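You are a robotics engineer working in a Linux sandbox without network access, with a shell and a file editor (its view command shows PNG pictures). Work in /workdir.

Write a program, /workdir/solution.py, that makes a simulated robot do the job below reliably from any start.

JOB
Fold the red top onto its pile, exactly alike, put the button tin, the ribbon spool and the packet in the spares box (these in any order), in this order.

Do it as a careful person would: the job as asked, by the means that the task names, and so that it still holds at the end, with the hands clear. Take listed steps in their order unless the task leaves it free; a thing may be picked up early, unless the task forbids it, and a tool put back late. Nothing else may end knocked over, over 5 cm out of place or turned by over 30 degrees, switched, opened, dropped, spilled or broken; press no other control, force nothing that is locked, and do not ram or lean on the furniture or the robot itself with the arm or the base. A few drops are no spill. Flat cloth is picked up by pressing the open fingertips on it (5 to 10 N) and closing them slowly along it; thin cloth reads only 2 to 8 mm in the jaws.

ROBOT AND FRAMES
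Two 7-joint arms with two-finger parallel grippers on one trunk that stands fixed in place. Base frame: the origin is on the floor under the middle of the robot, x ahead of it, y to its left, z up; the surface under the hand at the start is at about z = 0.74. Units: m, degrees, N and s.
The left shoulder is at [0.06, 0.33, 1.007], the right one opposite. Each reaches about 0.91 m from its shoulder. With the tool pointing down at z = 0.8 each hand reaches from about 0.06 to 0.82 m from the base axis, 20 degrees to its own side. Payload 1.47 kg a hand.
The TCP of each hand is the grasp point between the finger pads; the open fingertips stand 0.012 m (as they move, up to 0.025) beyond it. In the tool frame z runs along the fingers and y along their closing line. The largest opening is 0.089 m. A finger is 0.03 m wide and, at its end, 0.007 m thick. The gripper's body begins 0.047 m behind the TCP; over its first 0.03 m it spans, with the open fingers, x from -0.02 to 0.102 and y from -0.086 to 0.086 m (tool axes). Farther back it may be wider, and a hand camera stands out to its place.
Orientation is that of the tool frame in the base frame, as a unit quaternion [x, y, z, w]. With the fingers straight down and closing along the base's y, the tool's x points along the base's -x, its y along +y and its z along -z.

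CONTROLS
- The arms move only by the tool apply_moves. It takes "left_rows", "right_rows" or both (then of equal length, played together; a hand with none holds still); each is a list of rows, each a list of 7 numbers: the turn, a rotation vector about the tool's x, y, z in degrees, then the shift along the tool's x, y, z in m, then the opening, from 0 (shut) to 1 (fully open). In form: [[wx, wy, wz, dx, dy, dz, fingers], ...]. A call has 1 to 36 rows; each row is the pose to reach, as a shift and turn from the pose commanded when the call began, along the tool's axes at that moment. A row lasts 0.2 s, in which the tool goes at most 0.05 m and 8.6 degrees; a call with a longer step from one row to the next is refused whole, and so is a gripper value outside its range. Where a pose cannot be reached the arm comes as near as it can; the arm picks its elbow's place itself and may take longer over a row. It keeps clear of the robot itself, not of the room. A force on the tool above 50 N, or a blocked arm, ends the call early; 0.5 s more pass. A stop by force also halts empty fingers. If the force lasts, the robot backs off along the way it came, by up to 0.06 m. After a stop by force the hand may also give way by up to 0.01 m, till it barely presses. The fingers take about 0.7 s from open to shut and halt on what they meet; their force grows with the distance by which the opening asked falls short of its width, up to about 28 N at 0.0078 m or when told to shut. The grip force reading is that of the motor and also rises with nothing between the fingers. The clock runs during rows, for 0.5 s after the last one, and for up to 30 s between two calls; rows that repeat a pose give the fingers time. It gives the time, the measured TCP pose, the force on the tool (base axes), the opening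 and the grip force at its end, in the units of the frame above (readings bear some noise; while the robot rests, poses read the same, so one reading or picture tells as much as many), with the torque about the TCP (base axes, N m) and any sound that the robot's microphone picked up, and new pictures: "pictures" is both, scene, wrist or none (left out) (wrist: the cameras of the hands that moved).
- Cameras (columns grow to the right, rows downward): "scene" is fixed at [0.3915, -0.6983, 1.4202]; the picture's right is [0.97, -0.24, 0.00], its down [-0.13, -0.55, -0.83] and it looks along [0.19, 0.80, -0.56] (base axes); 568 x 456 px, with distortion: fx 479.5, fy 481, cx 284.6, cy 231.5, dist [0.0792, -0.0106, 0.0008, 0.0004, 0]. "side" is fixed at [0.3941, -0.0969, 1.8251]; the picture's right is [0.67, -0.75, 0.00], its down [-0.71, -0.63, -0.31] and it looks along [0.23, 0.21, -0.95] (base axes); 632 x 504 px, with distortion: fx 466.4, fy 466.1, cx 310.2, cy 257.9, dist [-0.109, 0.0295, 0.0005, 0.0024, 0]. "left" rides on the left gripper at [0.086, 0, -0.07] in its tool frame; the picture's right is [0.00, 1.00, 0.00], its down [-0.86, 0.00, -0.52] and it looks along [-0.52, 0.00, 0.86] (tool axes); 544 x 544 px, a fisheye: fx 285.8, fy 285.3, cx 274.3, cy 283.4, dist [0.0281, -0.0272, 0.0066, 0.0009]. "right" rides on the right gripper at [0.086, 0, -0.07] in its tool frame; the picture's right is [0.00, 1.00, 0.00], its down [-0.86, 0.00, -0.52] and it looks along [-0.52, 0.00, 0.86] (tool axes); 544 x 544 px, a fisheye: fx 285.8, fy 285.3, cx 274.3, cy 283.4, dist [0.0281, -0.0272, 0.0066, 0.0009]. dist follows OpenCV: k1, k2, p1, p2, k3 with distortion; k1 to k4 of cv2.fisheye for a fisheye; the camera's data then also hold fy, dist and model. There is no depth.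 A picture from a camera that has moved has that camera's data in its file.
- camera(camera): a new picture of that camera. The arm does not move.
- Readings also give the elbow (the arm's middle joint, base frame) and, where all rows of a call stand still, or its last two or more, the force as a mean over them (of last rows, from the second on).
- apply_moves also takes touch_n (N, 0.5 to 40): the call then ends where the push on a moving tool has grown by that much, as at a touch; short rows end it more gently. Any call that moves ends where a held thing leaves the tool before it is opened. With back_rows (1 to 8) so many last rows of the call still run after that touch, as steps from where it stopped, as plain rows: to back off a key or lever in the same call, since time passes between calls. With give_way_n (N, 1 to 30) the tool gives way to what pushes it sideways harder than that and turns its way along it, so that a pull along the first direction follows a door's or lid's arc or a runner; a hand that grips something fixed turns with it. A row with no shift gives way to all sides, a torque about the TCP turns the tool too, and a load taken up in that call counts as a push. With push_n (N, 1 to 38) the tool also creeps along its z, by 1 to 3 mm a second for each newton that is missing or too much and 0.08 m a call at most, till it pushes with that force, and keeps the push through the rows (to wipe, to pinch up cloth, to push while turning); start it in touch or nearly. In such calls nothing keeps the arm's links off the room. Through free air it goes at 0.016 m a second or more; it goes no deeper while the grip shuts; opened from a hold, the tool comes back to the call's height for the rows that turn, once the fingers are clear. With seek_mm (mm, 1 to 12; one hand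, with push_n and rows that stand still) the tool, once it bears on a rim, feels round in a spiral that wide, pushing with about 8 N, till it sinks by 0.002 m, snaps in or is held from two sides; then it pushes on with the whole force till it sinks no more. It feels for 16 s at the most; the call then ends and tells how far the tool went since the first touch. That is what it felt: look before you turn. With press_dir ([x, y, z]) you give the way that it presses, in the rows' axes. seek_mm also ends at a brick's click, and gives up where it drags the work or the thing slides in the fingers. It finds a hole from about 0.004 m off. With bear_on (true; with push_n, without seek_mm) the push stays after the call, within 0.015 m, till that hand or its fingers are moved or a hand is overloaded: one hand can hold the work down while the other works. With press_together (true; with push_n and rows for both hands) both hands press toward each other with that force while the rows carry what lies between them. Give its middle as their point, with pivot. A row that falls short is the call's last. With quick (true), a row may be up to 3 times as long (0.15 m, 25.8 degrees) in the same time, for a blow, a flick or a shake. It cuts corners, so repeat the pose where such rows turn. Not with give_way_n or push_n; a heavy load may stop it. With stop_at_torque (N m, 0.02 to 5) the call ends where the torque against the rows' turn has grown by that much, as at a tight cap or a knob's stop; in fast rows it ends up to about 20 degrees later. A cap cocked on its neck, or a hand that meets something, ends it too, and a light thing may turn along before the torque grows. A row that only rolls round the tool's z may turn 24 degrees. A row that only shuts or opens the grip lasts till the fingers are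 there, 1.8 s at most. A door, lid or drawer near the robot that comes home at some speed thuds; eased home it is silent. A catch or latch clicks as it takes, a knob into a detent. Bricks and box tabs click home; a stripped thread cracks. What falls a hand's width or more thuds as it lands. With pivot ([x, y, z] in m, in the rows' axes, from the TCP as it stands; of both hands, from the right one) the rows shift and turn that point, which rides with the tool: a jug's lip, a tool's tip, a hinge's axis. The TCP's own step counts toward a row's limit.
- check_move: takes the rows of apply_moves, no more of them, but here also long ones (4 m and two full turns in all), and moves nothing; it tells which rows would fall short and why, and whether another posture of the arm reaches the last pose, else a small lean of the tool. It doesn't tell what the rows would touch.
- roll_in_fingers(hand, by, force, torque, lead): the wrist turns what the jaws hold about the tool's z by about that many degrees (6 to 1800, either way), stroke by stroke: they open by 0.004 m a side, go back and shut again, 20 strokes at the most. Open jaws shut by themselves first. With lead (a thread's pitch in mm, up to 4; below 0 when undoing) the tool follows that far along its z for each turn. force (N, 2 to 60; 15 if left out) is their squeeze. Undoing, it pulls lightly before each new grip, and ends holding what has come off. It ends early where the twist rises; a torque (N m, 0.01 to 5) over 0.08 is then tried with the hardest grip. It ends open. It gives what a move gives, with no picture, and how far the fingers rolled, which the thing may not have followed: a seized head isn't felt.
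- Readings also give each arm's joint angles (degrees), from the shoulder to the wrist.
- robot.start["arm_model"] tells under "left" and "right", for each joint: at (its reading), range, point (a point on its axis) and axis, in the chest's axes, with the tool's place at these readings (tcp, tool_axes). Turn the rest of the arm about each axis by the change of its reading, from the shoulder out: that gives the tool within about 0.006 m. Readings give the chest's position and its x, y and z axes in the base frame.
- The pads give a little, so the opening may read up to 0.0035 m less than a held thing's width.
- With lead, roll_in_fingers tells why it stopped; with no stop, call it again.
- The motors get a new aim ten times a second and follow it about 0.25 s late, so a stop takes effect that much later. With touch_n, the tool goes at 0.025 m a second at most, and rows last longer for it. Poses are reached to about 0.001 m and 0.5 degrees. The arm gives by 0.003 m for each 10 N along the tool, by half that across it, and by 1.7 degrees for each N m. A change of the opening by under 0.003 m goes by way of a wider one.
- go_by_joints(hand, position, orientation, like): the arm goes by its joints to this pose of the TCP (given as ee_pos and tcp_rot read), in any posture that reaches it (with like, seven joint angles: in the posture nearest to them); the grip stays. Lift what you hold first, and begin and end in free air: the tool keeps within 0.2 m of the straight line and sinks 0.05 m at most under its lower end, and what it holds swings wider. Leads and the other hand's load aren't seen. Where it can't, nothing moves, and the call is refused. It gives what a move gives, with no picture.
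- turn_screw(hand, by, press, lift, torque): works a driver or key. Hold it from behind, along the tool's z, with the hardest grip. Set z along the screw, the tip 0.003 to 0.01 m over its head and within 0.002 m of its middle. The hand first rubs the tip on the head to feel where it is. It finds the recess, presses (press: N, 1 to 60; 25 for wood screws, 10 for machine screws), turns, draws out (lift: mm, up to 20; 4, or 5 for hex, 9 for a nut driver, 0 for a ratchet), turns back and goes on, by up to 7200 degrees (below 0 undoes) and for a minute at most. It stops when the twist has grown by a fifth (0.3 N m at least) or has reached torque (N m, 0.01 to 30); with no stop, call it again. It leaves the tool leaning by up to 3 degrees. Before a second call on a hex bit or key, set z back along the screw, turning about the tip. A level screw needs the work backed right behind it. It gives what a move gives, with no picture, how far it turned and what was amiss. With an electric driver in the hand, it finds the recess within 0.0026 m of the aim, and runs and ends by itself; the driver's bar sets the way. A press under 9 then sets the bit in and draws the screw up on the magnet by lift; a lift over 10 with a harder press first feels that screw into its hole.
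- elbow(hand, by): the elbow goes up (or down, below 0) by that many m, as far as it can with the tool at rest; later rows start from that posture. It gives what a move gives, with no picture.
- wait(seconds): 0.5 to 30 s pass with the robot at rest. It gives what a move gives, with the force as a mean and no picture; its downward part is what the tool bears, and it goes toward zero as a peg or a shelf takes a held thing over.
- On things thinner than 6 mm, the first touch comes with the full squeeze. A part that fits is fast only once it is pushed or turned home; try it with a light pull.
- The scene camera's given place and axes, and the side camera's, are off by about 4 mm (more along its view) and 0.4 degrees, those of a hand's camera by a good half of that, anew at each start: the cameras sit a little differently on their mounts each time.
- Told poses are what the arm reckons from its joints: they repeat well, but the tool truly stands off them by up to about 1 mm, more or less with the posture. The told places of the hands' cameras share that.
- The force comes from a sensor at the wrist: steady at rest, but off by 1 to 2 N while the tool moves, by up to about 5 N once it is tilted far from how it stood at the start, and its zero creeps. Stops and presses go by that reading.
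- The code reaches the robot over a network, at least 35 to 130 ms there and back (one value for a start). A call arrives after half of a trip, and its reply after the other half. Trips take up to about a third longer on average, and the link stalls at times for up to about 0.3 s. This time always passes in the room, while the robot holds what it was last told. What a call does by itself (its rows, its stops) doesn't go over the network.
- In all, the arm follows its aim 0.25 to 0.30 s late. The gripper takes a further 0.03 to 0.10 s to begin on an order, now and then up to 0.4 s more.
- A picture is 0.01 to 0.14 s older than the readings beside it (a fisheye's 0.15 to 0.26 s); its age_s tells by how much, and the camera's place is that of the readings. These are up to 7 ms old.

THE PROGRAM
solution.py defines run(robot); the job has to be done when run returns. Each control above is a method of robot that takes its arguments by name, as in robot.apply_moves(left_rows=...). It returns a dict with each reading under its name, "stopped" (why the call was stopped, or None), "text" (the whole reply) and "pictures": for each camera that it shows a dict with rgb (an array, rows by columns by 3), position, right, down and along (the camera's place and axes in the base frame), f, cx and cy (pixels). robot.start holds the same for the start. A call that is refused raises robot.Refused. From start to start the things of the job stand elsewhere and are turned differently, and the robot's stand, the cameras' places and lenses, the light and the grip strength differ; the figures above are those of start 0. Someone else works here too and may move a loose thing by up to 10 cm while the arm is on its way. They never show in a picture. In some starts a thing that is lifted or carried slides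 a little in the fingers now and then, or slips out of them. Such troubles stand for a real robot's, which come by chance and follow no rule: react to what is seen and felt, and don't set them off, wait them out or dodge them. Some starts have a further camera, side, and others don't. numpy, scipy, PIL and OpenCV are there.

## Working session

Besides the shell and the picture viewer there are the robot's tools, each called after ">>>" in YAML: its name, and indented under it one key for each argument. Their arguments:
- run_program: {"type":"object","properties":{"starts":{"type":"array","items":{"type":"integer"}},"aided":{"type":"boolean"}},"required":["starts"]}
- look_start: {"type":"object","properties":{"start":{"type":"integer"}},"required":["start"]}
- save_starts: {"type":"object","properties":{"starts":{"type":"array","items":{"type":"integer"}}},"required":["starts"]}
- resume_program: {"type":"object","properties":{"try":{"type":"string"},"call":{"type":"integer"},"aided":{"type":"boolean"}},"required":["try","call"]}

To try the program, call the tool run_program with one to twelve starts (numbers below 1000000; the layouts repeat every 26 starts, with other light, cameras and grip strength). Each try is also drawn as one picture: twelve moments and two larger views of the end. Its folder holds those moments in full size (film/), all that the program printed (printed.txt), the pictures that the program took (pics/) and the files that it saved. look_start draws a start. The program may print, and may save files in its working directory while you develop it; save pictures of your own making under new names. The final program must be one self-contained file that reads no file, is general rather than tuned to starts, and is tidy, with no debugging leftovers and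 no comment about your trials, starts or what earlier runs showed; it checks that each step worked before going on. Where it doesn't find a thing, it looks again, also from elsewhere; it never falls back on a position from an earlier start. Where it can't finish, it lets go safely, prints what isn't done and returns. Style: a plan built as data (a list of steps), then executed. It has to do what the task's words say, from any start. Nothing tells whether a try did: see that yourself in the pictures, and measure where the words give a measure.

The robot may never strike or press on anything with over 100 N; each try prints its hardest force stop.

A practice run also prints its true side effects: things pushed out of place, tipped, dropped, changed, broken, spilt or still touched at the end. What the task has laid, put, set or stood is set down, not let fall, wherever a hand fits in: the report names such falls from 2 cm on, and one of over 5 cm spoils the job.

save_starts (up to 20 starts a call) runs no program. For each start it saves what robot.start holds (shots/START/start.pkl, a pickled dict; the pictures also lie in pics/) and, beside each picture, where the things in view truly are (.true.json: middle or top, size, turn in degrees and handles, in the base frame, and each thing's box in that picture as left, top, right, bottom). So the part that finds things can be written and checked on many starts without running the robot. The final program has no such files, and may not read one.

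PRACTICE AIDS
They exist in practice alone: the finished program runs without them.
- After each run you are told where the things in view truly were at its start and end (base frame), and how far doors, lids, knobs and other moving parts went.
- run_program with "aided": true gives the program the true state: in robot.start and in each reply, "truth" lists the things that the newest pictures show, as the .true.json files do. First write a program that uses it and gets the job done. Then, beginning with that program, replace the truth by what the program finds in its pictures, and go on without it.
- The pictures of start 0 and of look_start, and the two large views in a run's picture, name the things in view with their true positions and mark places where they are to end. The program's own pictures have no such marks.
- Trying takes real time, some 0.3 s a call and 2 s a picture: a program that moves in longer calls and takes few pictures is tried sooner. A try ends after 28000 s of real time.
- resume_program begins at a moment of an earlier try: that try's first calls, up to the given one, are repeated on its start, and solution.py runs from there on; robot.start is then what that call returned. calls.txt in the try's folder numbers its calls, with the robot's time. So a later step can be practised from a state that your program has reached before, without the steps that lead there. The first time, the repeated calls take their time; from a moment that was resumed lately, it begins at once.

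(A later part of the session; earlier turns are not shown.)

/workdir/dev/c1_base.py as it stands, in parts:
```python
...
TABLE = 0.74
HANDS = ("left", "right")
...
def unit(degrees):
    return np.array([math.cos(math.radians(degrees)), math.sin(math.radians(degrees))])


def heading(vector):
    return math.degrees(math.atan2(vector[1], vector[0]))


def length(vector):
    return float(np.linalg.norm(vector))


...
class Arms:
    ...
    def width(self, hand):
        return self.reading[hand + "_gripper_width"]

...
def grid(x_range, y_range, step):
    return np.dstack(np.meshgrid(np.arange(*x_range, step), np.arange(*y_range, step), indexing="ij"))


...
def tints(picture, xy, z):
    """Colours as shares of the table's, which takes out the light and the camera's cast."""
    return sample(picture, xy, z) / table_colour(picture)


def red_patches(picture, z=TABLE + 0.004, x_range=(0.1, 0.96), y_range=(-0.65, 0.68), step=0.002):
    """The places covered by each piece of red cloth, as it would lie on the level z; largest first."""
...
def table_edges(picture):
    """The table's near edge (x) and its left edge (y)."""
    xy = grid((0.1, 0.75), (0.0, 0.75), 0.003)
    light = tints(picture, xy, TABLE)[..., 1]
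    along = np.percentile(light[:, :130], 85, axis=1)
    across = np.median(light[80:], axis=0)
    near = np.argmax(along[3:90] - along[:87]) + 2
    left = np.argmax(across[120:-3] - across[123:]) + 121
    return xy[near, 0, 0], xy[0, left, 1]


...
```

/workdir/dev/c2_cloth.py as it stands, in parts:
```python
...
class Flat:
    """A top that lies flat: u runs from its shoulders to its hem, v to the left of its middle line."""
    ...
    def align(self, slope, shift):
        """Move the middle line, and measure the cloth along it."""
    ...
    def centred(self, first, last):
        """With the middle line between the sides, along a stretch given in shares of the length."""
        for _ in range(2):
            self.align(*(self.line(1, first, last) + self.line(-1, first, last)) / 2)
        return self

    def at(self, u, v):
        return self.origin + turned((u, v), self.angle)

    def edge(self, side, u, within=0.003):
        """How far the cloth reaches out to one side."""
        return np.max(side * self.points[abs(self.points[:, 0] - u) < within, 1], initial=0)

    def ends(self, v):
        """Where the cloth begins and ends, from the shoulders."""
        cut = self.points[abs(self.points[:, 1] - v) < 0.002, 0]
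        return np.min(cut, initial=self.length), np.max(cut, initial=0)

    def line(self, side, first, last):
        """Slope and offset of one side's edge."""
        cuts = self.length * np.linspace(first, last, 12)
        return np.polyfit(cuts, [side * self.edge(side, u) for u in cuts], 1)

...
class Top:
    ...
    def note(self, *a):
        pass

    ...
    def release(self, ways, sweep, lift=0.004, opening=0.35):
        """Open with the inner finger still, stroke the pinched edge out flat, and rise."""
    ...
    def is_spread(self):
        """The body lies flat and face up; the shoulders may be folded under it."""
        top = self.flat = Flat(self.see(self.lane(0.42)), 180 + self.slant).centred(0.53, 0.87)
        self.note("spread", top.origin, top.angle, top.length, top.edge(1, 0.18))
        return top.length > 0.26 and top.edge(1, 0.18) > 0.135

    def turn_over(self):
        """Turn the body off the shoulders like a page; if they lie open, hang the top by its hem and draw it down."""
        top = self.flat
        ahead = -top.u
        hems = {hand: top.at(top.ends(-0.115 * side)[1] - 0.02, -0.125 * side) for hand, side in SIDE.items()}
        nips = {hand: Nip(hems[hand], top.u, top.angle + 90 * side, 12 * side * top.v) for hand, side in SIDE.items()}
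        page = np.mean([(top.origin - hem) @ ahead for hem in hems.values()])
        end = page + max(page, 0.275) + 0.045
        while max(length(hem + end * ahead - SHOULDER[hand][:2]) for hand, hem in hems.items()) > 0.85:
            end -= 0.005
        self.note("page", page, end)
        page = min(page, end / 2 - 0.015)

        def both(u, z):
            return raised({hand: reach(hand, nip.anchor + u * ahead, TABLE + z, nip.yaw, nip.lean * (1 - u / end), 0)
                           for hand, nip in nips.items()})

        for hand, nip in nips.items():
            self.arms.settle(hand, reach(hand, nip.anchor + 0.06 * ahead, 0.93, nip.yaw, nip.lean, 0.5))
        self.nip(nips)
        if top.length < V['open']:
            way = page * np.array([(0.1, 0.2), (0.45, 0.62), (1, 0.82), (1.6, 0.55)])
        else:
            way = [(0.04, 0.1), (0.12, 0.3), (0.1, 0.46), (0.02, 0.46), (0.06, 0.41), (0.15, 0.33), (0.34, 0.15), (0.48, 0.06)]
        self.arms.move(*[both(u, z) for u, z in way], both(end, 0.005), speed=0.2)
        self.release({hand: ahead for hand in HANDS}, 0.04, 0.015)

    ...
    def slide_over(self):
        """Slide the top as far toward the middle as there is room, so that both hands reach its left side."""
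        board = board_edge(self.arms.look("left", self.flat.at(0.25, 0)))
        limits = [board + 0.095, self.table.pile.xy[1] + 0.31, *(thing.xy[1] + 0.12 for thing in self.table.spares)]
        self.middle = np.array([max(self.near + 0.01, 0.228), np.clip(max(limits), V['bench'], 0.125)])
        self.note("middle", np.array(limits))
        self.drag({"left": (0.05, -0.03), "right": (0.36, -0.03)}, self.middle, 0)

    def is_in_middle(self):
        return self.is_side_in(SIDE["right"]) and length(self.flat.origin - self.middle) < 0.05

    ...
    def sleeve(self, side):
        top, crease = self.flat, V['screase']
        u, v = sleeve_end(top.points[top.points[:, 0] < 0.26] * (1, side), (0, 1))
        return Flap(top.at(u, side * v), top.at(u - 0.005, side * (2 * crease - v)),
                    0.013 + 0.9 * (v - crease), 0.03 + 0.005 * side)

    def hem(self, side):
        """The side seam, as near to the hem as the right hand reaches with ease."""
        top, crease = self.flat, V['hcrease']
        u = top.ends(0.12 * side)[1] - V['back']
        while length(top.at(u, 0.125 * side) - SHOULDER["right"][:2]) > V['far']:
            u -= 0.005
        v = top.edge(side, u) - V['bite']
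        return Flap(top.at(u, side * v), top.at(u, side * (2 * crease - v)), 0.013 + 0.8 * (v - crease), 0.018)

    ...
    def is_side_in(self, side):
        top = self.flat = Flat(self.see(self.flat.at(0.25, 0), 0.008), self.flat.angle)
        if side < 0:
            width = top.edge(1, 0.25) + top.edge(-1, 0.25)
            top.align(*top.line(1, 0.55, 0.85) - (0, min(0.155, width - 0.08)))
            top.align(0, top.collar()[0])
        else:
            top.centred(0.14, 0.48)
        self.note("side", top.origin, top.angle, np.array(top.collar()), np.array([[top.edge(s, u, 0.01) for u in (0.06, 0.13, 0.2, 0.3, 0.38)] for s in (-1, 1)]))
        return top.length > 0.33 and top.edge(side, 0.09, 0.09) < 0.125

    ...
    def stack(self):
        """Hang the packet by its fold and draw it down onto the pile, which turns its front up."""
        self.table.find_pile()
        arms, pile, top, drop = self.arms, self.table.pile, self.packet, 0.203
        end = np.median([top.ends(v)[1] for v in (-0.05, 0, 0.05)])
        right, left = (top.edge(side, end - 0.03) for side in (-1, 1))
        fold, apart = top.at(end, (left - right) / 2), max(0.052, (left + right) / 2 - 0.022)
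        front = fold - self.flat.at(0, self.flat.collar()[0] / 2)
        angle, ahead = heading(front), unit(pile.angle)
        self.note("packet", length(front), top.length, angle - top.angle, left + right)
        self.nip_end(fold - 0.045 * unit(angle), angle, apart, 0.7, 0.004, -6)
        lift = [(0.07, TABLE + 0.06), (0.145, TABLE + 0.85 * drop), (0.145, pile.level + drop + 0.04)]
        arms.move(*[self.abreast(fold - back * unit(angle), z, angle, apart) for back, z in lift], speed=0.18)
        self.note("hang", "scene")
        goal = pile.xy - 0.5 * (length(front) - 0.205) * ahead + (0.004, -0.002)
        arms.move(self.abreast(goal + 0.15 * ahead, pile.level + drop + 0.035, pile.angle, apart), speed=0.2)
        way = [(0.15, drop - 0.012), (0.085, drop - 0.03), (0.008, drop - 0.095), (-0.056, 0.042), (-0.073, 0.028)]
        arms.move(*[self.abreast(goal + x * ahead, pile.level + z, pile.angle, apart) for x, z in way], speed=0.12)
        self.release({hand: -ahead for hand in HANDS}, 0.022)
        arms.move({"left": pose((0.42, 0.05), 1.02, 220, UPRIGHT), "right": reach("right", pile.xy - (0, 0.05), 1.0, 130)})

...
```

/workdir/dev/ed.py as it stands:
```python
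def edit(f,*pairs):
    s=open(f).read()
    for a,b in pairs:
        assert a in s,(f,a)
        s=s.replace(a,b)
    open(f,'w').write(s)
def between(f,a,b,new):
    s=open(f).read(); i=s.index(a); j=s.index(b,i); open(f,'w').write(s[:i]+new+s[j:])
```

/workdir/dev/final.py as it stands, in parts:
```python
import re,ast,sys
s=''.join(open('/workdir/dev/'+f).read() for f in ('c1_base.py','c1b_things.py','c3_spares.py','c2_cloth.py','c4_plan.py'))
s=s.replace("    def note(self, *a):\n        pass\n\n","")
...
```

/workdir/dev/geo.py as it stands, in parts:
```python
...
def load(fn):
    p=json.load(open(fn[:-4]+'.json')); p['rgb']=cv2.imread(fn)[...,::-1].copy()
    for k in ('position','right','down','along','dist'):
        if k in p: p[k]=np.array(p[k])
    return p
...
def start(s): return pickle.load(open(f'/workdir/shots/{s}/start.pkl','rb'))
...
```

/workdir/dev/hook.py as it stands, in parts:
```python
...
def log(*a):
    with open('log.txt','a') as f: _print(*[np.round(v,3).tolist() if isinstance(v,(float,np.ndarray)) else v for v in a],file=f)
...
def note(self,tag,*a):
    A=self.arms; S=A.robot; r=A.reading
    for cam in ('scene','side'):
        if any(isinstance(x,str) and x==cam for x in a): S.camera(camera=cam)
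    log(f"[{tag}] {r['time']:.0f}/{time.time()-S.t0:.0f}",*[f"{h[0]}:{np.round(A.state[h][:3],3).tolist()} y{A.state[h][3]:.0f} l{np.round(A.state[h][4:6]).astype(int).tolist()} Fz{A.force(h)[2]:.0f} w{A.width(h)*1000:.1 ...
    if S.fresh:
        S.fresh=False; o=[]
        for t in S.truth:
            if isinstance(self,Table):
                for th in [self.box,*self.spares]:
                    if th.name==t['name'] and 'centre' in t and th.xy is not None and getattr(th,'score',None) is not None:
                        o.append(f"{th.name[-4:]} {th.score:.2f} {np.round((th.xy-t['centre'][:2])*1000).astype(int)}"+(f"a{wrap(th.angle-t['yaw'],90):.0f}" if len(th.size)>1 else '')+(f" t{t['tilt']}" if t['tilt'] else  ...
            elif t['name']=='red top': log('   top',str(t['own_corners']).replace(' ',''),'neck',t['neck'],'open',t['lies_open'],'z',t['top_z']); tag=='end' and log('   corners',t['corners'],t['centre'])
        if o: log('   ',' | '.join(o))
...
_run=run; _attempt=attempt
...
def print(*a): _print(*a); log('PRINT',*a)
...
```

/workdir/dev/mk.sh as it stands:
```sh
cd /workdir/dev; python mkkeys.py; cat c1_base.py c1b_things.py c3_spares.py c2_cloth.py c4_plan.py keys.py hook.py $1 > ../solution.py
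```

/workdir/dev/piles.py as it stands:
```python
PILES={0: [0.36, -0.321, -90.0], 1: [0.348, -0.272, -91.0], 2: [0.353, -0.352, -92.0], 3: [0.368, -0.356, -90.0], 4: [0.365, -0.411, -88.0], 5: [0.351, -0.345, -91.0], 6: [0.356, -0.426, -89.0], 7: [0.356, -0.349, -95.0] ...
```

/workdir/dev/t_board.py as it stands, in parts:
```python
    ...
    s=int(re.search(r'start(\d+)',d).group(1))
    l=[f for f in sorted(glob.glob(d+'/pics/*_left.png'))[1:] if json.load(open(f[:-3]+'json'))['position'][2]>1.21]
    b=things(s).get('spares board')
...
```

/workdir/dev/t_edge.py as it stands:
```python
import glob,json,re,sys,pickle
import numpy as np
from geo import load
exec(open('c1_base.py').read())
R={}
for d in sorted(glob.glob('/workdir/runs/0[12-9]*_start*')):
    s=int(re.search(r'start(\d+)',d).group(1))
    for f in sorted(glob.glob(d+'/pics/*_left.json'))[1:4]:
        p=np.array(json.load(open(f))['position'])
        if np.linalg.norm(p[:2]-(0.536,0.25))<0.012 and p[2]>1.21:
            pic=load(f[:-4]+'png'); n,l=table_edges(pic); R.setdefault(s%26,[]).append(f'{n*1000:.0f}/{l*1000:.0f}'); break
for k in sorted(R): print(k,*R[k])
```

View /workdir/dev/a.png

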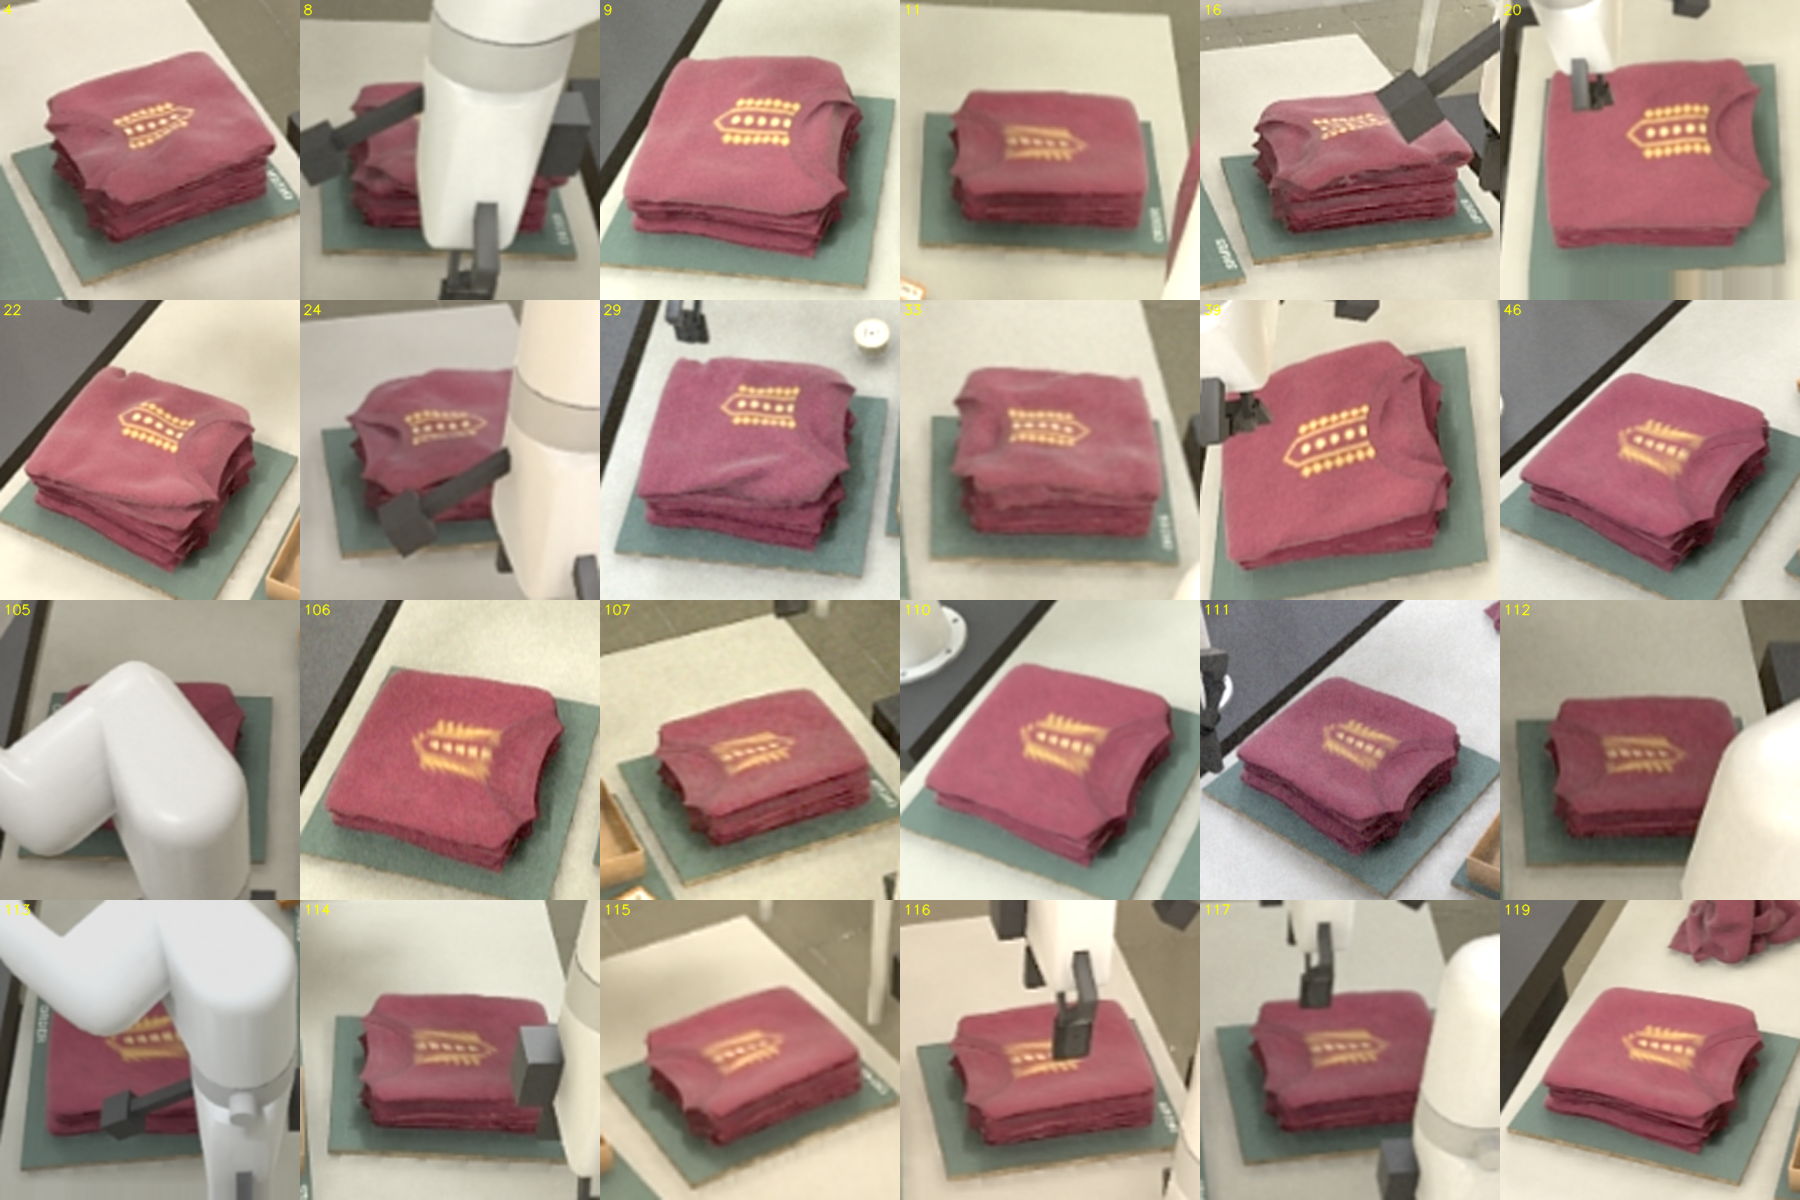

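```bash
cd /workdir/dev; python - <<'E'
from ed import *
edit('c1_base.py',('''    along = np.percentile(light[:, :130], 85, axis=1)
    across = np.median(light[80:], axis=0)
    near = np.argmax(along[3:90] - along[:87]) + 2
''','''    rises = np.median(light[3:90, :130] - light[:87, :130], axis=1)
    across = np.median(light[80:], axis=0)
    near = np.flatnonzero(rises > 0.4 * rises.max())[-1] + 1
'''))
E
python t_edge.py; cat > t_e2.py <<'E'
import glob,json,re
import numpy as np
from geo import load
exec(open('c1_base.py').read())
for d in sorted(glob.glob('/workdir/runs/0[12-9]*_start*')):
    s=int(re.search(r'start(\d+)',d).group(1))
    if s%26 not in (11,15,22,4): continue
    for f in sorted(glob.glob(d+'/pics/*_left.json'))[1:4]:
        p=np.array(json.load(open(f))['position'])
        if np.linalg.norm(p[:2]-(0.536,0.25))<0.012 and p[2]>1.21:
            picture=load(f[:-4]+'png')
            xy = grid((0.1, 0.75), (0.0, 0.75), 0.003)
            light = tints(picture, xy, TABLE)[..., 1]
            r = np.median(light[3:90, :130] - light[:87, :130], axis=1)
            a=np.median(light[80:], axis=0); a=a[120:-3]-a[123:]
            pk=lambda r,o:[(round(o+0.003*i,3),round(float(r[i]),2)) for i in range(len(r)) if r[i]==r[max(0,i-4):i+5].max() and r[i]>0.04]
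            print(s,pk(r,0.105),pk(a,0.363)); break
E
python t_e2.py | sort -u -k1,1n
```

```text
0 190/528 190/525
1 187/528 190/525 190/528 190/528
2 187/525 187/525 187/525 190/534 190/534 190/534 190/534 190/534 190/534 190/534 193/534 190/525
3 190/525 190/528 190/525 190/525 193/525 193/525 193/525 193/525 193/525 193/525 193/525 196/531 190/525 190/525 193/525
4 193/429 196/429 190/432 187/432 190/432 190/432 187/432 190/432 187/429 187/432 196/429
5 190/525 190/525 190/525 190/525 193/528 193/528 193/528 193/528 193/528 193/528 190/525 190/522
6 187/429 187/429 187/429 187/426 196/429 196/429 196/429 196/429 196/429 196/429 196/429 193/426
7 190/528 190/528 190/528 196/519 193/519 190/519 190/528
8 187/633 190/624 187/627 190/624 190/624 187/633
9 190/525 190/525 190/522 187/528 190/522 190/522 190/525
10 187/528 187/528 187/528 187/528 190/531 190/531 190/531 190/531 190/531 190/531 190/531 190/531
11 289/582 286/573 286/573 286/573 286/573 286/573 286/573 295/576 286/573 286/573 289/582
12 190/429 187/429 193/429 193/429 190/429 190/429 193/429 193/429 190/429 193/423 193/429 193/429
13 187/579 187/579 190/579 190/579 193/579 193/579 190/579
14 187/477 190/477 190/477 193/477 193/477 193/477 193/477 193/477 193/477 193/477 193/477
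15 238/426 241/429 241/429 241/429 241/429 241/426
16 187/528 187/528 187/528 187/528 190/525
17 190/477 190/477 190/477
18 193/528 193/531 193/531
19 187/528 187/528 187/528 187/528 196/525 196/525 196/525 196/525 196/525 196/525 196/525
20 190/579 190/579 193/573 193/573 193/573 190/579
21 187/528
22 187/627 190/627 190/627 190/627 190/627
23 190/522 190/522
24 193/630 193/630 193/630 190/630 190/630 190/630 190/630
25 187/531 187/531
4 [(0.192, 0.78)] [(0.429, 0.57), (0.66, 0.12)]
11 [(0.204, 0.34), (0.288, 0.63)] [(0.582, 0.61), (0.687, 0.06), (0.729, 0.16)]
15 [(0.204, 0.34), (0.237, 0.46)] [(0.426, 0.52), (0.657, 0.12)]
22 [(0.186, 0.94)] [(0.627, 0.56), (0.741, 0.07)]
30 [(0.186, 0.84)] [(0.432, 0.57), (0.663, 0.11), (0.681, 0.05)]
37 [(0.204, 0.29), (0.285, 0.67)] [(0.573, 0.58), (0.675, 0.06), (0.717, 0.14)]
41 [(0.21, 0.33), (0.24, 0.51)] [(0.429, 0.55), (0.621, 0.04), (0.663, 0.12)]
115 [(0.213, 0.32), (0.291, 0.66)] [(0.576, 0.62), (0.678, 0.06), (0.723, 0.15)]
119 [(0.207, 0.32), (0.24, 0.45)] [(0.426, 0.55), (0.618, 0.06), (0.657, 0.14)]
```

```bash
cd /workdir/dev; cat > t_st.py <<'E'
import glob,re,sys,ast
import numpy as np
from piles import PILES
exec(open('c1_base.py').read())
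for run in sys.argv[1:]:
  for d in sorted(glob.glob(f'/workdir/runs/{run}_start*')):
    s=int(re.search(r'start(\d+)',d).group(1)); P=PILES[s%26]; pa=P[2]+90
    try: L=open(d+'/log.txt').read().split('\n')
    except: continue
    def last(tag): 
        i=[i for i,l in enumerate(L) if l.startswith('['+tag+']')]
        return i[-1] if i else None
    def neck(i):
        for l in L[i+1:i+2]:
            m=re.search(r'neck (\[.*?\])',l)
            if m: return np.array(ast.literal_eval(m.group(1)))
    if last('end') is None or last('hang') is None: continue
    i=last('side'); m=re.search(r'\d+/\d+ (\[.*?\]) (\S+) (\[.*?\])',L[i]); o=np.array(ast.literal_eval(m.group(1))); a=float(m.group(2)); col=ast.literal_eval(m.group(3))[0]
    n0=neck(i); ip=last('packet'); n1=neck(ip); sh=L[last('shut')]; 
    hp=lambda l:[np.array(ast.literal_eval(x)) for x in re.findall(r'[lr]:(\[.*?\])',l)]
    l,r=hp(sh); ang=heading(l-r)-90; mid=(l+r)[:2]/2
    ih=last('hang'); l2,r2=hp(L[ih]); n2=neck(ih); 
    ie=last('end'); n3=neck(ie); c=re.search(r'corners (\[\[.*\]\]) (\[.*\])',L[ie+2]); C=np.array(ast.literal_eval(c.group(1)))[:,:2]
    R=lambda p,a:(np.array([p@unit(a),p@unit(a+90)])*1000).round().astype(int)
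    Q=R(C-P[:2],pa)
    print(run,f'{s:3d} collar {col*1000:3.0f} true {R(n0[:2]-o,a)[1]:3d} | at grip',R(n1[:2]-mid,ang) if n1 is not None else '',' hang',R(n2[:2]-(l2+r2)[:2]/2,ang),int((l2[2]-n2[2])*1000),'| end neck',R(n3[:2]-P[:2],pa),'rect u',sorted(Q[0].tolist()),'v',sorted(Q[1].tolist()),re.search(r'z (\S+)',L[ie+1]).group(1))
E
python t_st.py 030 029 026
```

```text
030  16 collar  -4 true  -6 | at grip   hang [-2 -5] 176 | end neck [92  0] rect u [-117, -109, 79, 83] v [-90, -87, 81, 90] 0.849
030  20 collar  -4 true  -4 | at grip   hang [14 -1] 192 | end neck [110   4] rect u [-111, -101, 99, 102] v [-92, -81, 89, 92] 0.843
030  22 collar   0 true  -1 | at grip   hang [-7 11] 172 | end neck [94 16] rect u [-103, -96, 83, 99] v [-93, -77, 85, 96] 0.843
030  24 collar  -6 true  -3 | at grip   hang [2 1] 189 | end neck [102  14] rect u [-111, -99, 83, 86] v [-88, -82, 83, 100] 0.85
030  29 collar   8 true   5 | at grip   hang [-2  9] 184 | end neck [100  23] rect u [-111, -108, 85, 86] v [-86, -75, 88, 101] 0.849
030  33 collar   0 true   0 | at grip   hang [  5 -12] 184 | end neck [109  -8] rect u [-102, -95, 98, 122] v [-95, -94, 48, 92] 0.845
030  39 collar  -4 true -13 | at grip   hang [ 0 -3] 165 | end neck [91 10] rect u [-112, -99, 56, 104] v [-87, -73, 84, 100] 0.841
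030   4 collar  -4 true -11 | at grip   hang [-2  2] 181 | end neck [100   1] rect u [-109, -107, 78, 93] v [-96, -95, 88, 97] 0.841
030   8 collar -10 true -18 | at grip   hang [-2 -3] 175 | end neck [92 -1] rect u [-119, -102, 87, 94] v [-101, -78, 84, 92] 0.843
030   9 collar -10 true -12 | at grip   hang [  5 -16] 180 | end neck [ 98 -11] rect u [-110, -97, 77, 102] v [-86, -76, 84, 91] 0.849
029   1 collar  -4 true  -7 | at grip   hang [ 0 -5] 174 | end neck [98  3] rect u [-108, -91, 83, 95] v [-95, -77, 74, 91] 0.848
029  13 collar  -2 true  -7 | at grip   hang [  9 -13] 199 | end neck [107 -16] rect u [-112, -101, 97, 103] v [-93, -90, 71, 73] 0.851
029  22 collar   0 true  -2 | at grip   hang [ -1 -11] 179 | end neck [89  4] rect u [-134, -101, 73, 86] v [-89, -83, 72, 84] 0.855
029  24 collar   6 true  -1 | at grip   hang [-7  9] 180 | end neck [94 21] rect u [-107, -97, 79, 97] v [-89, -67, 81, 98] 0.849
029   3 collar  -8 true -11 | at grip   hang [ 2 -1] 181 | end neck [98  0] rect u [-107, -100, 81, 99] v [-83, -70, 81, 91] 0.849
029  34 collar   2 true  -2 | at grip   hang [3 3] 192 | end neck [108   7] rect u [-103, -102, 102, 106] v [-84, -80, 64, 89] 0.856
029  35 collar  -2 true  -6 | at grip   hang [ 1 -4] 175 | end neck [94  3] rect u [-105, -104, 84, 85] v [-89, -83, 82, 83] 0.846
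029  37 collar   0 true  -3 | at grip   hang [6 2] 166 | end neck [89  5] rect u [-107, -101, 69, 99] v [-97, -76, 95, 99] 0.849
029  38 collar  -4 true  -7 | at grip   hang [-2 -3] 184 | end neck [97  6] rect u [-113, -101, 77, 94] v [-92, -63, 82, 91] 0.849
029  42 collar  -6 true -12 | at grip   hang [-9 -6] 166 | end neck [87 -5] rect u [-108, -106, 62, 82] v [-87, -83, 84, 97] 0.845
029   7 collar   0 true   4 | at grip   hang [3 1] 179 | end neck [101  10] rect u [-104, -96, 95, 102] v [-84, -67, 88, 90] 0.85Traceback (most recent call last):
  File "/workdir/dev/t_st.py", line 26, in <module>
    print(run,f'{s:3d} collar {col*1000:3.0f} true {R(n0[:2]-o,a)[1]:3d} | at grip',R(n1[:2]-mid,ang) if n1 is not None else '',' hang',R(n2[:2]-(l2+r2)[:2]/2,ang),int((l2[2]-n2[2])*1000),'| end neck',R(n3[:2]-P[:2],pa),'rect u',sorted(Q[0].tolist()),'v',sorted(Q[1].tolist()),re.search(r'z (\S+)',L[ie+1]).group(1))
                                                      ~~^^^^
TypeError: 'NoneType' object is not subscriptable
```

```bash
cd /workdir/runs; grep -c . 02[3-9]_*/log.txt | wc -l; grep -h "TROUBLE\|PRINT" 02[3-9]_*/log.txt | cut -c1-110 | sort | uniq -c | sort -rn | head -30; grep -l "check failed: \(spread\|turn\|draw\|smooth\|fold\|bring\|lay\)" 02[3-9]_*/log.txt; cd ../dev; cat > t_sp.py <<'E'
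import glob,json,re,sys
import numpy as np
from geo import load
for f in ('c1_base.py','c1b_things.py','c2_cloth.py'): exec(open(f).read())
pos=lambda f:np.array(json.load(open(f[:-3]+'json'))['position'])
out=[]
for d in sorted(glob.glob('/workdir/runs/02[3-9]_start*')+glob.glob('/workdir/runs/03*_start*')):
    l=[f for f in sorted(glob.glob(d+'/pics/*_left.png'))[1:] if pos(f)[2]>1.21]
    if len(l)<4: continue
    near,left=table_edges(load(l[0])); slant=heading((0.6,0.1-min(left-0.28,0.28)))
    o=[]
    for f in l[2:4]:
        p=load(f); 
        try:
            top=Flat(red_patches(p)[0],180+slant).centred(0.53,0.87)
            w=lambda u,within:top.edge(1,u,within)+top.edge(-1,u,within)
            o+=[round(top.length*1000),round(top.angle-180-slant),round(w(0.08,0.1)*1000),round(w(top.length-0.08,0.06)*1000),round(w(top.length-0.04,0.003)*1000)]
        except Exception as e: o+=[0]*5
    out.append(o); 
    if not (290<o[0]<335 and abs(o[1])<5 and o[2]>420 and 300<o[3]<325 and o[4]>295): print(d[-12:],o)
out=np.array(out); print(len(out)); print(np.percentile(out,[0,5,50,95,100],axis=0).round())
E
python t_sp.py
```

```text
72
     49 PRINT All done.
     26 TROUBLE check failed: spread the top out
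     16 TROUBLE check failed: make room for folding
     10 PRINT fold in the left side: a hand fell short of its pose
      8 TROUBLE check failed: fold in the left sleeve
      8 PRINT fold in the left sleeve: the fingers caught too little cloth
      7 TROUBLE check failed: turn it face down
      7 TROUBLE check failed: smooth it
      7 TROUBLE check failed: fold in the right sleeve
      7 TROUBLE check failed: draw it near
      6 PRINT fold in the right sleeve: the fingers caught too little cloth
      5 TROUBLE check failed: put the ribbon spool in the spares box
      4 TROUBLE check failed: shift
      4 TROUBLE check failed: fold in the left seam
      4 PRINT shift: a hand fell short of its pose
      4 PRINT make room for folding: the fingers didn't get the packet
      4 PRINT Not done: spread the top out; turn it face down; draw it near; smooth it; fold in the right sleeve; fold
      4    MOVE TROUBLE a hand fell short of its pose ('left', [0.5, 0.064, 1.13, 180.0, 0.0, 0.0, 1.0], [0.446, 0.037
      3 TROUBLE check failed: put the button tin in the spares box
      3 TROUBLE check failed: fold in the right side
      3 PRINT turn it face down: a hand fell short of its pose
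      3 PRINT smooth it: a hand fell short of its pose
      3 PRINT put the ribbon spool in the spares box: the place for the ribbon spool wasn't free
      3 PRINT make room for folding: the fingers didn't get the ribbon spool
      3 PRINT make room for folding: a hand fell short of its pose
      3 PRINT fold in the right side: a hand fell short of its pose
      3 PRINT fold in the left seam: the fingers caught too little cloth
      3 PRINT draw it near: a hand fell short of its pose
      3    MOVE TROUBLE a hand fell short of its pose ('left', [0.5, 0.112, 1.13, 180.0, 0.0, 0.0, 1.0], [0.412, 0.154
      2 TROUBLE check failed: fold the top in half
024_start45/log.txt
025_start42/log.txt
025_start44/log.txt
026_start23/log.txt
026_start28/log.txt
026_start39/log.txt
026_start40/log.txt
026_start42/log.txt
028_start13/log.txt
028_start22/log.txt
028_start24/log.txt
028_start42/log.txt
029_start20/log.txt
029_start24/log.txt
/023_start45 [288, -1, 457, 313, 310, 473, -33, 362, 332, 233]
/025_start42 [247, 6, 248, 243, 237, 247, 6, 236, 230, 224]
/025_start44 [340, 3, 494, 318, 311, 479, -34, 476, 312, 165]
/026_start25 [331, 5, 476, 315, 308, 437, 6, 317, 471, 243]
/026_start39 [301, -6, 469, 311, 310, 409, -6, 309, 450, 314]
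/028_start35 [253, 9, 248, 237, 225, 317, 0, 482, 316, 309]
/029_start20 [375, 1, 485, 316, 314, 374, 1, 487, 316, 313]
/030_start11 [458, -36, 331, 254, 101, 461, -36, 320, 252, 100]
/030_start29 [289, 2, 451, 312, 308, 478, -35, 472, 325, 227]
95
[[247. -36. 248. 237. 101. 247. -42. 236. 230. 100.]
 [292.  -2. 441. 312. 308. 394. -39. 317. 309. 193.]
 [311.   1. 473. 316. 313. 468. -30. 427. 328. 227.]
 [325.   4. 485. 319. 316. 487.  30. 482. 454. 313.]
 [458.   9. 494. 322. 321. 490.  41. 490. 471. 326.]]
```

```bash
cd /workdir/runs; grep -B3 -A2 "TROUBLE" 029_start24/log.txt | cut -c1-330 | tail -30; echo; grep -h "TEXT" 030_*/log.txt 029_*/log.txt | cut -c1-420 | sed 's/left joints allow.*-[0-9]*.0\]  *//' | head -20
```

```text
[shut] 222/1705 l:[0.666,0.14,0.746] y266 l[-1,-12] Fz5 w0.0 j0 r:[0.66,0.04,0.747] y86 l[1,12] Fz5 w2.7 j-1
[release] 222/1705 l:[0.666,0.14,0.746] y266 l[-1,-12] Fz5 w0.0 j0 r:[0.66,0.04,0.747] y86 l[1,12] Fz5 w2.7 j-1
PRINT fold the top in half: the fingers caught too little cloth
TROUBLE check failed: fold the top in half
[side] 238/1799 [0.267, 0.117] -3.897 [0.006, 0.011] [[0.086, 0.085, 0.084, 0.078, 0.074], [0.089, 0.086, 0.085, 0.077, 0.073]]
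   top [[0.678,0.113,0.758],[0.685,0.084,0.759],[0.377,0.132,0.751],[0.347,0.082,0.762]] neck [0.269, 0.116, 0.742] open 0.47 z 0.781

   TEXT right joints allow a turn about the tool's z of: [210.0, -170.0] stopped in row 9 (right hand): the held thing left the tool; the commanded pose is now the measured one [4.9, -19.0, -0.2, 118.5, -0.1, 80.4, 4.2] [5.7, 55.9, 4.4, 59.1, -2.7, 55.3, -15.5]
   TEXT right joints allow a turn about the tool's z of: [180.0, -170.0] stopped in row 5 (right hand): the held thing left the tool; the commanded pose is now the measured one [5.5, -18.7, -0.9, 118.2, -0.2, 80.8, 4.6] [8.2, 6.4, 13.5, 136.1, -1.9, 37.6, -2.4]
   TEXT stopped in row 29 (left hand): the held thing left the tool; the commanded pose is now the measured one [-23.8, -6.1, 9.8, 91.1, 1.8, 95.7, -149.9] [56.2, 3.1, -6.5, 80.5, 0.6, 96.1, 26.7]
   TEXT stopped in row 18 (left hand): the held thing left the tool; the commanded pose is now the measured one [-1.2, -30.9, -0.3, 118.0, 4.4, 90.2, -117.4] [11.7, -3.7, 23.4, 93.8, 5.6, 86.4, 42.9]
```

```bash
cd /workdir/dev; mkdir -p old/v30; cp c*.py old/v30/; python - <<'E'
from ed import *
edit('c2_cloth.py',
("V = {}\n",""),
("V['open']","0.345"),("V['bench']","0"),("V['screase']","0.092"),("V['hcrease']","0.086"),("V['back']","0.03"),("V['far']","0.745"),("V['bite']","0.021"),
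('''    def ends(self, v):
''','''    def width(self, u, within=0.003):
        return self.edge(1, u, within) + self.edge(-1, u, within)

    def ends(self, v):
'''),
('''        """The body lies flat and face up; the shoulders may be folded under it."""
''','''        """The body lies flat, with the hem near and the sleeves far; the shoulders may be folded under it."""
'''),
('''        return top.length > 0.26 and top.edge(1, 0.18) > 0.135
''','''        return (abs(top.angle - 180 - self.slant) < 15 and top.length > 0.26
                and top.width(0.08, 0.1) > 0.38 and 0.28 < top.width(top.length - 0.08, 0.06) < 0.35)
'''),
('''            width = top.edge(1, 0.25) + top.edge(-1, 0.25)
            top.align(*top.line(1, 0.55, 0.85) - (0, min(0.155, width - 0.08)))
''','''            top.align(*top.line(1, 0.55, 0.85) - (0, min(0.155, top.width(0.25) - 0.08)))
'''),
("+ (0.004, -0.002)","+ (0.007, -0.005)"),
('''        self.release({hand: -ahead for hand in HANDS}, 0.022)
''','''        self.note("laid", "left", "right")
        self.release({hand: -ahead for hand in HANDS}, 0.022)
'''),
('''        way = [(0.15, drop - 0.012),''','''        self.note("above", "left", "right")
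        way = [(0.15, drop - 0.012),'''),
)
edit('hook.py',("for cam in ('scene','side'):","for cam in ('scene','side','left','right'):"))
E
cat > e25.py <<'E'
def main(robot): _run(robot)
E
sh mk.sh e25.py; cat dry.sh; X="014 037 057 069 078 081 091 091 091 100 111 112 124" sh dry.sh 40 | tail -8 | cut -c1-200; sh mk.sh e25.py
```

```text
cd /workdir/dev; P=../runs/028_start38/pics; L=$(ls $P | grep left.png | cut -c1-3 | tr '\n' ' '); echo $L; NOSP=1 python fake.py 38 $P/012_right.png $(for i in $X; do echo $P/${i}_left.png; done) | tail -${1:-6} | cut -c1-200
[ready] 248/2 [0, 0, 0, 0, 0, 0, np.float64(48.0093033450118)]
[shut] 252/2 l:[0.254,0.01,0.747] y174 l[20,-2] Fz0 w4.5 j0 r:[0.409,0.133,0.747] y137 l[-15,14] Fz0 w4.5 j0
[taut] 265/2 l:[0.442,0.401,1.14] y55 l[0,0] Fz0 w4.5 j0 r:[0.398,-0.13,1.14] y215 l[0,0] Fz0 w4.5 j0 0.266 0.0 0.0 scene
[release] 270/2 l:[0.531,0.389,0.748] y55 l[0,0] Fz0 w4.5 j0 r:[0.488,-0.133,0.748] y215 l[0,0] Fz0 w4.5 j0
[spread] 277/2 [0.447, 0.06] 181.996 0.211 0.092
TROUBLE check failed: spread the top out
PRINT Not done: spread the top out; turn it face down; draw it near; smooth it; fold in the right side; bring in the right corner; slide the top to the middle; fold in the left side; bring in the left
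```

```bash
cd /workdir/dev; sed -i "s/for cam in ('scene','side','left','right'):/for cam in ('scene','side'): #X/" hook.py; sh mk.sh e25.py; X="014 037 057 069 078 081 091 091 091 100 111 112 124" sh dry.sh 400 | grep -v "find\]\|cket\|pool" | head -42 | cut -c1-150; sed -i "s/for cam in ('scene','side'): #X/for cam in ('scene','side','left','right'):/" hook.py; sh mk.sh e25.py
```

```text
000 007 014 037 057 069 078 081 091 100 111 112 113 124
slide the top to the middle: the red top doesn't lie straight
bring in the right corner: the red top doesn't lie straight
fold in the right side: the red top doesn't lie straight
Not done: spread the top out; turn it face down; draw it near; smooth it; fold in the right side; bring in the right corner; slide the top to the midd
[pile] 11/0 [0.355, -0.424] 0.0 [0.218, 0.184] 0.802 0.917
[lane] 13/0 0.193 0.429 [0.255, 0.149] -4.669
[ready] 21/0 [0, 0, 0, 0, 0, 0, np.float64(36.51750208907106)]
[shut] 26/0 l:[0.323,-0.086,0.747] y162 l[19,-6] Fz0 w4.5 j0 r:[0.481,-0.008,0.747] y125 l[-12,16] Fz0 w4.5 j0
[taut] 38/0 l:[0.442,0.401,1.14] y55 l[0,0] Fz0 w4.5 j0 r:[0.398,-0.13,1.14] y215 l[0,0] Fz0 w4.5 j0 0.266 0.0 0.0 scene
[release] 43/0 l:[0.531,0.389,0.748] y55 l[0,0] Fz0 w4.5 j0 r:[0.488,-0.133,0.748] y215 l[0,0] Fz0 w4.5 j0
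[spread] 50/0 [0.53, 0.117] 175.397 0.316 0.158
[page] 50/0 0.292 0.628
[shut] 61/0 l:[0.245,0.254,0.747] y235 l[-11,-16] Fz0 w4.5 j0 r:[0.229,0.016,0.746] y85 l[1,12] Fz0 w4.5 j0
[release] 66/0 l:[0.875,0.214,0.748] y265 l[30,-4] Fz0 w4.5 j0 r:[0.855,-0.035,0.751] y85 l[38,14] Fz0 w4.5 j0
[turned] 73/0 [0.513, 0.137] -7.371 0.427 0.013 0.151 0.235 0.236
[slid] 82/0
[turned] 87/1 [0.258, 0.153] -5.234 0.434 0.016 0.149 0.233 0.232
[turned] 87/1 [0.258, 0.152] -5.013 0.434 0.015 0.149 0.232 0.233
[shut] 95/1 l:[0.372,-0.058,0.743] y175 l[0,0] Fz0 w4.5 j0 r:[0.644,-0.025,0.743] y175 l[0,0] Fz0 w4.5 j0
[release] 98/1 l:[0.383,0.124,0.803] y175 l[0,0] Fz0 w4.5 j0 r:[0.654,0.088,0.758] y175 l[5,3] Fz0 w4.5 j0
[release] 105/1 l:[0.385,0.156,0.765] y175 l[-3,-38] Fz0 w4.5 j0
[side] 110/1 [0.265, 0.149] -3.989 [0.0, 0.015] [[0.083, 0.082, 0.083, 0.084, 0.084], [0.163, 0.226, 0.146, 0.146, 0.147]]
[side] 111/1 [0.265, 0.149] -3.987 [0.0, 0.015] [[0.083, 0.082, 0.083, 0.084, 0.085], [0.162, 0.226, 0.145, 0.146, 0.146]]
[middle] 112/1 [-0.105, -0.114]
[slid] 120/1
[side] 124/1 [0.257, 0.045] -1.218 [0.0, 0.013] [[0.088, 0.083, 0.081, 0.081, 0.083], [0.166, 0.233, 0.149, 0.151, 0.151]]
TROUBLE check failed: slide the top to the middle
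[side] 126/1 [0.258, 0.046] -2.458 [0.0, 0.013] [[0.084, 0.079, 0.074, 0.07, 0.067], [0.109, 0.103, 0.103, 0.105, 0.102]]
[middle] 127/1 [-0.105, -0.114]
[slid] 134/1
PRINT slide the top to the middle: the red top doesn't lie straight
TROUBLE check failed: slide the top to the middle
PRINT bring in the right corner: the red top doesn't lie straight
TROUBLE check failed: bring in the right corner
PRINT fold in the right side: the red top doesn't lie straight
TROUBLE check failed: fold in the right side
[turned] 163/1 [0.24, 0.077] 0.0 0.204 0.005 0.0 0.119 0.077
TROUBLE check failed: smooth it
[turned] 163/1 [0.24, 0.077] 0.0 0.204 0.005 0.0 0.119 0.077
TROUBLE check failed: draw it near
[turned] 165/1 [0.24, 0.077] 0.0 0.204 0.005 0.0 0.119 0.077
```

```bash
cd /workdir/dev; python - <<'E'
from ed import *
edit('c2_cloth.py',("length(self.flat.origin - self.middle) < 0.05","length(self.flat.origin - self.middle) < 0.06"),
("while length(top.at(u, 0.125 * side)","while u > 0.3 and length(top.at(u, 0.125 * side)"))
E
sed -i "s/for cam in ('scene','side','left','right'):/for cam in ('scene','side'): #X/" hook.py; sh mk.sh e25.py; X="014 037 057 069 078 081 091 091 091 100 111 112 124" sh dry.sh 400 | grep -v "find\]\|cket\|pool" | sed -n 22,50p | cut -c1-150; sed -i "s/for cam in ('scene','side'): #X/for cam in ('scene','side','left','right'):/" hook.py; sh mk.sh e25.py
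```

```text
[middle] 112/1 [-0.105, -0.114]
[slid] 120/1
[side] 124/1 [0.257, 0.045] -1.218 [0.0, 0.013] [[0.088, 0.083, 0.081, 0.081, 0.083], [0.166, 0.233, 0.149, 0.151, 0.151]]
[shut] 133/1 l:[0.381,0.245,0.743] y179 l[0,0] Fz0 w4.5 j0 r:[0.619,0.167,0.746] y189 l[16,2] Fz0 w4.5 j0
[release] 136/1 l:[0.373,0.058,0.81] y179 l[0,0] Fz0 w4.5 j0 r:[0.613,0.081,0.758] y179 l[0,0] Fz0 w4.5 j0
[release] 142/1 l:[0.371,0.025,0.775] y179 l[1,38] Fz0 w4.5 j0
[side] 147/1 [0.259, 0.057] -1.645 [-0.01, 0.013] [[0.096, 0.092, 0.088, 0.085, 0.083], [0.097, 0.091, 0.089, 0.09, 0.086]]
[side] 148/1 [0.259, 0.057] -1.546 [-0.01, 0.012] [[0.095, 0.091, 0.088, 0.085, 0.083], [0.097, 0.091, 0.089, 0.09, 0.086]]
[shut] 158/1 l:[0.654,0.11,0.747] y268 l[0,-12] Fz0 w4.5 j0 r:[0.65,-0.012,0.747] y88 l[0,12] Fz0 w4.5 j0
[release] 163/1 l:[0.279,0.117,0.766] y268 l[0,-12] Fz0 w4.5 j0 r:[0.276,-0.005,0.766] y88 l[0,12] Fz0 w4.5 j0
[pile] 172/1 [0.355, -0.424] 0.0 [0.218, 0.184] 0.802 0.917
[shut] 183/1 l:[0.4,0.125,0.747] y271 l[-6,-12] Fz0 w4.5 j0 r:[0.401,-0.018,0.747] y91 l[-6,12] Fz0 w4.5 j0
[hang] 186/1 l:[0.3,0.123,1.045] y271 l[0,-12] Fz0 w4.5 j0 r:[0.301,-0.019,1.045] y91 l[0,12] Fz0 w4.5 j0 scene
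[above] 189/1 l:[0.521,-0.358,1.04] y270 l[18,-39] Fz0 w4.5 j0 r:[0.521,-0.5,1.04] y90 l[0,12] Fz0 w4.5 j0 left right
[laid] 193/1 l:[0.298,-0.358,0.83] y270 l[0,-12] Fz0 w4.5 j0 r:[0.298,-0.5,0.83] y90 l[0,12] Fz0 w4.5 j0 left right
[release] 193/1 l:[0.298,-0.358,0.83] y270 l[0,-12] Fz0 w4.5 j0 r:[0.298,-0.5,0.83] y90 l[0,12] Fz0 w4.5 j0
[end] 201/1 scene 0.036 469
[offset] 201/1 [0.004, 0.001] -0.002 0.922
[pat] 203/1 r:[0.375,-0.424,0.821] y180 l[0,0] Fz0 w49.0 j0
[pat] 207/1 r:[0.27,-0.374,0.823] y180 l[0,0] Fz0 w49.0 j0
[pat] 210/1 r:[0.27,-0.474,0.823] y180 l[0,0] Fz0 w49.0 j0
[end] 215/1 scene 0.036 469
[offset] 215/1 [0.004, 0.001] -0.002 0.922
PRINT All done.
```

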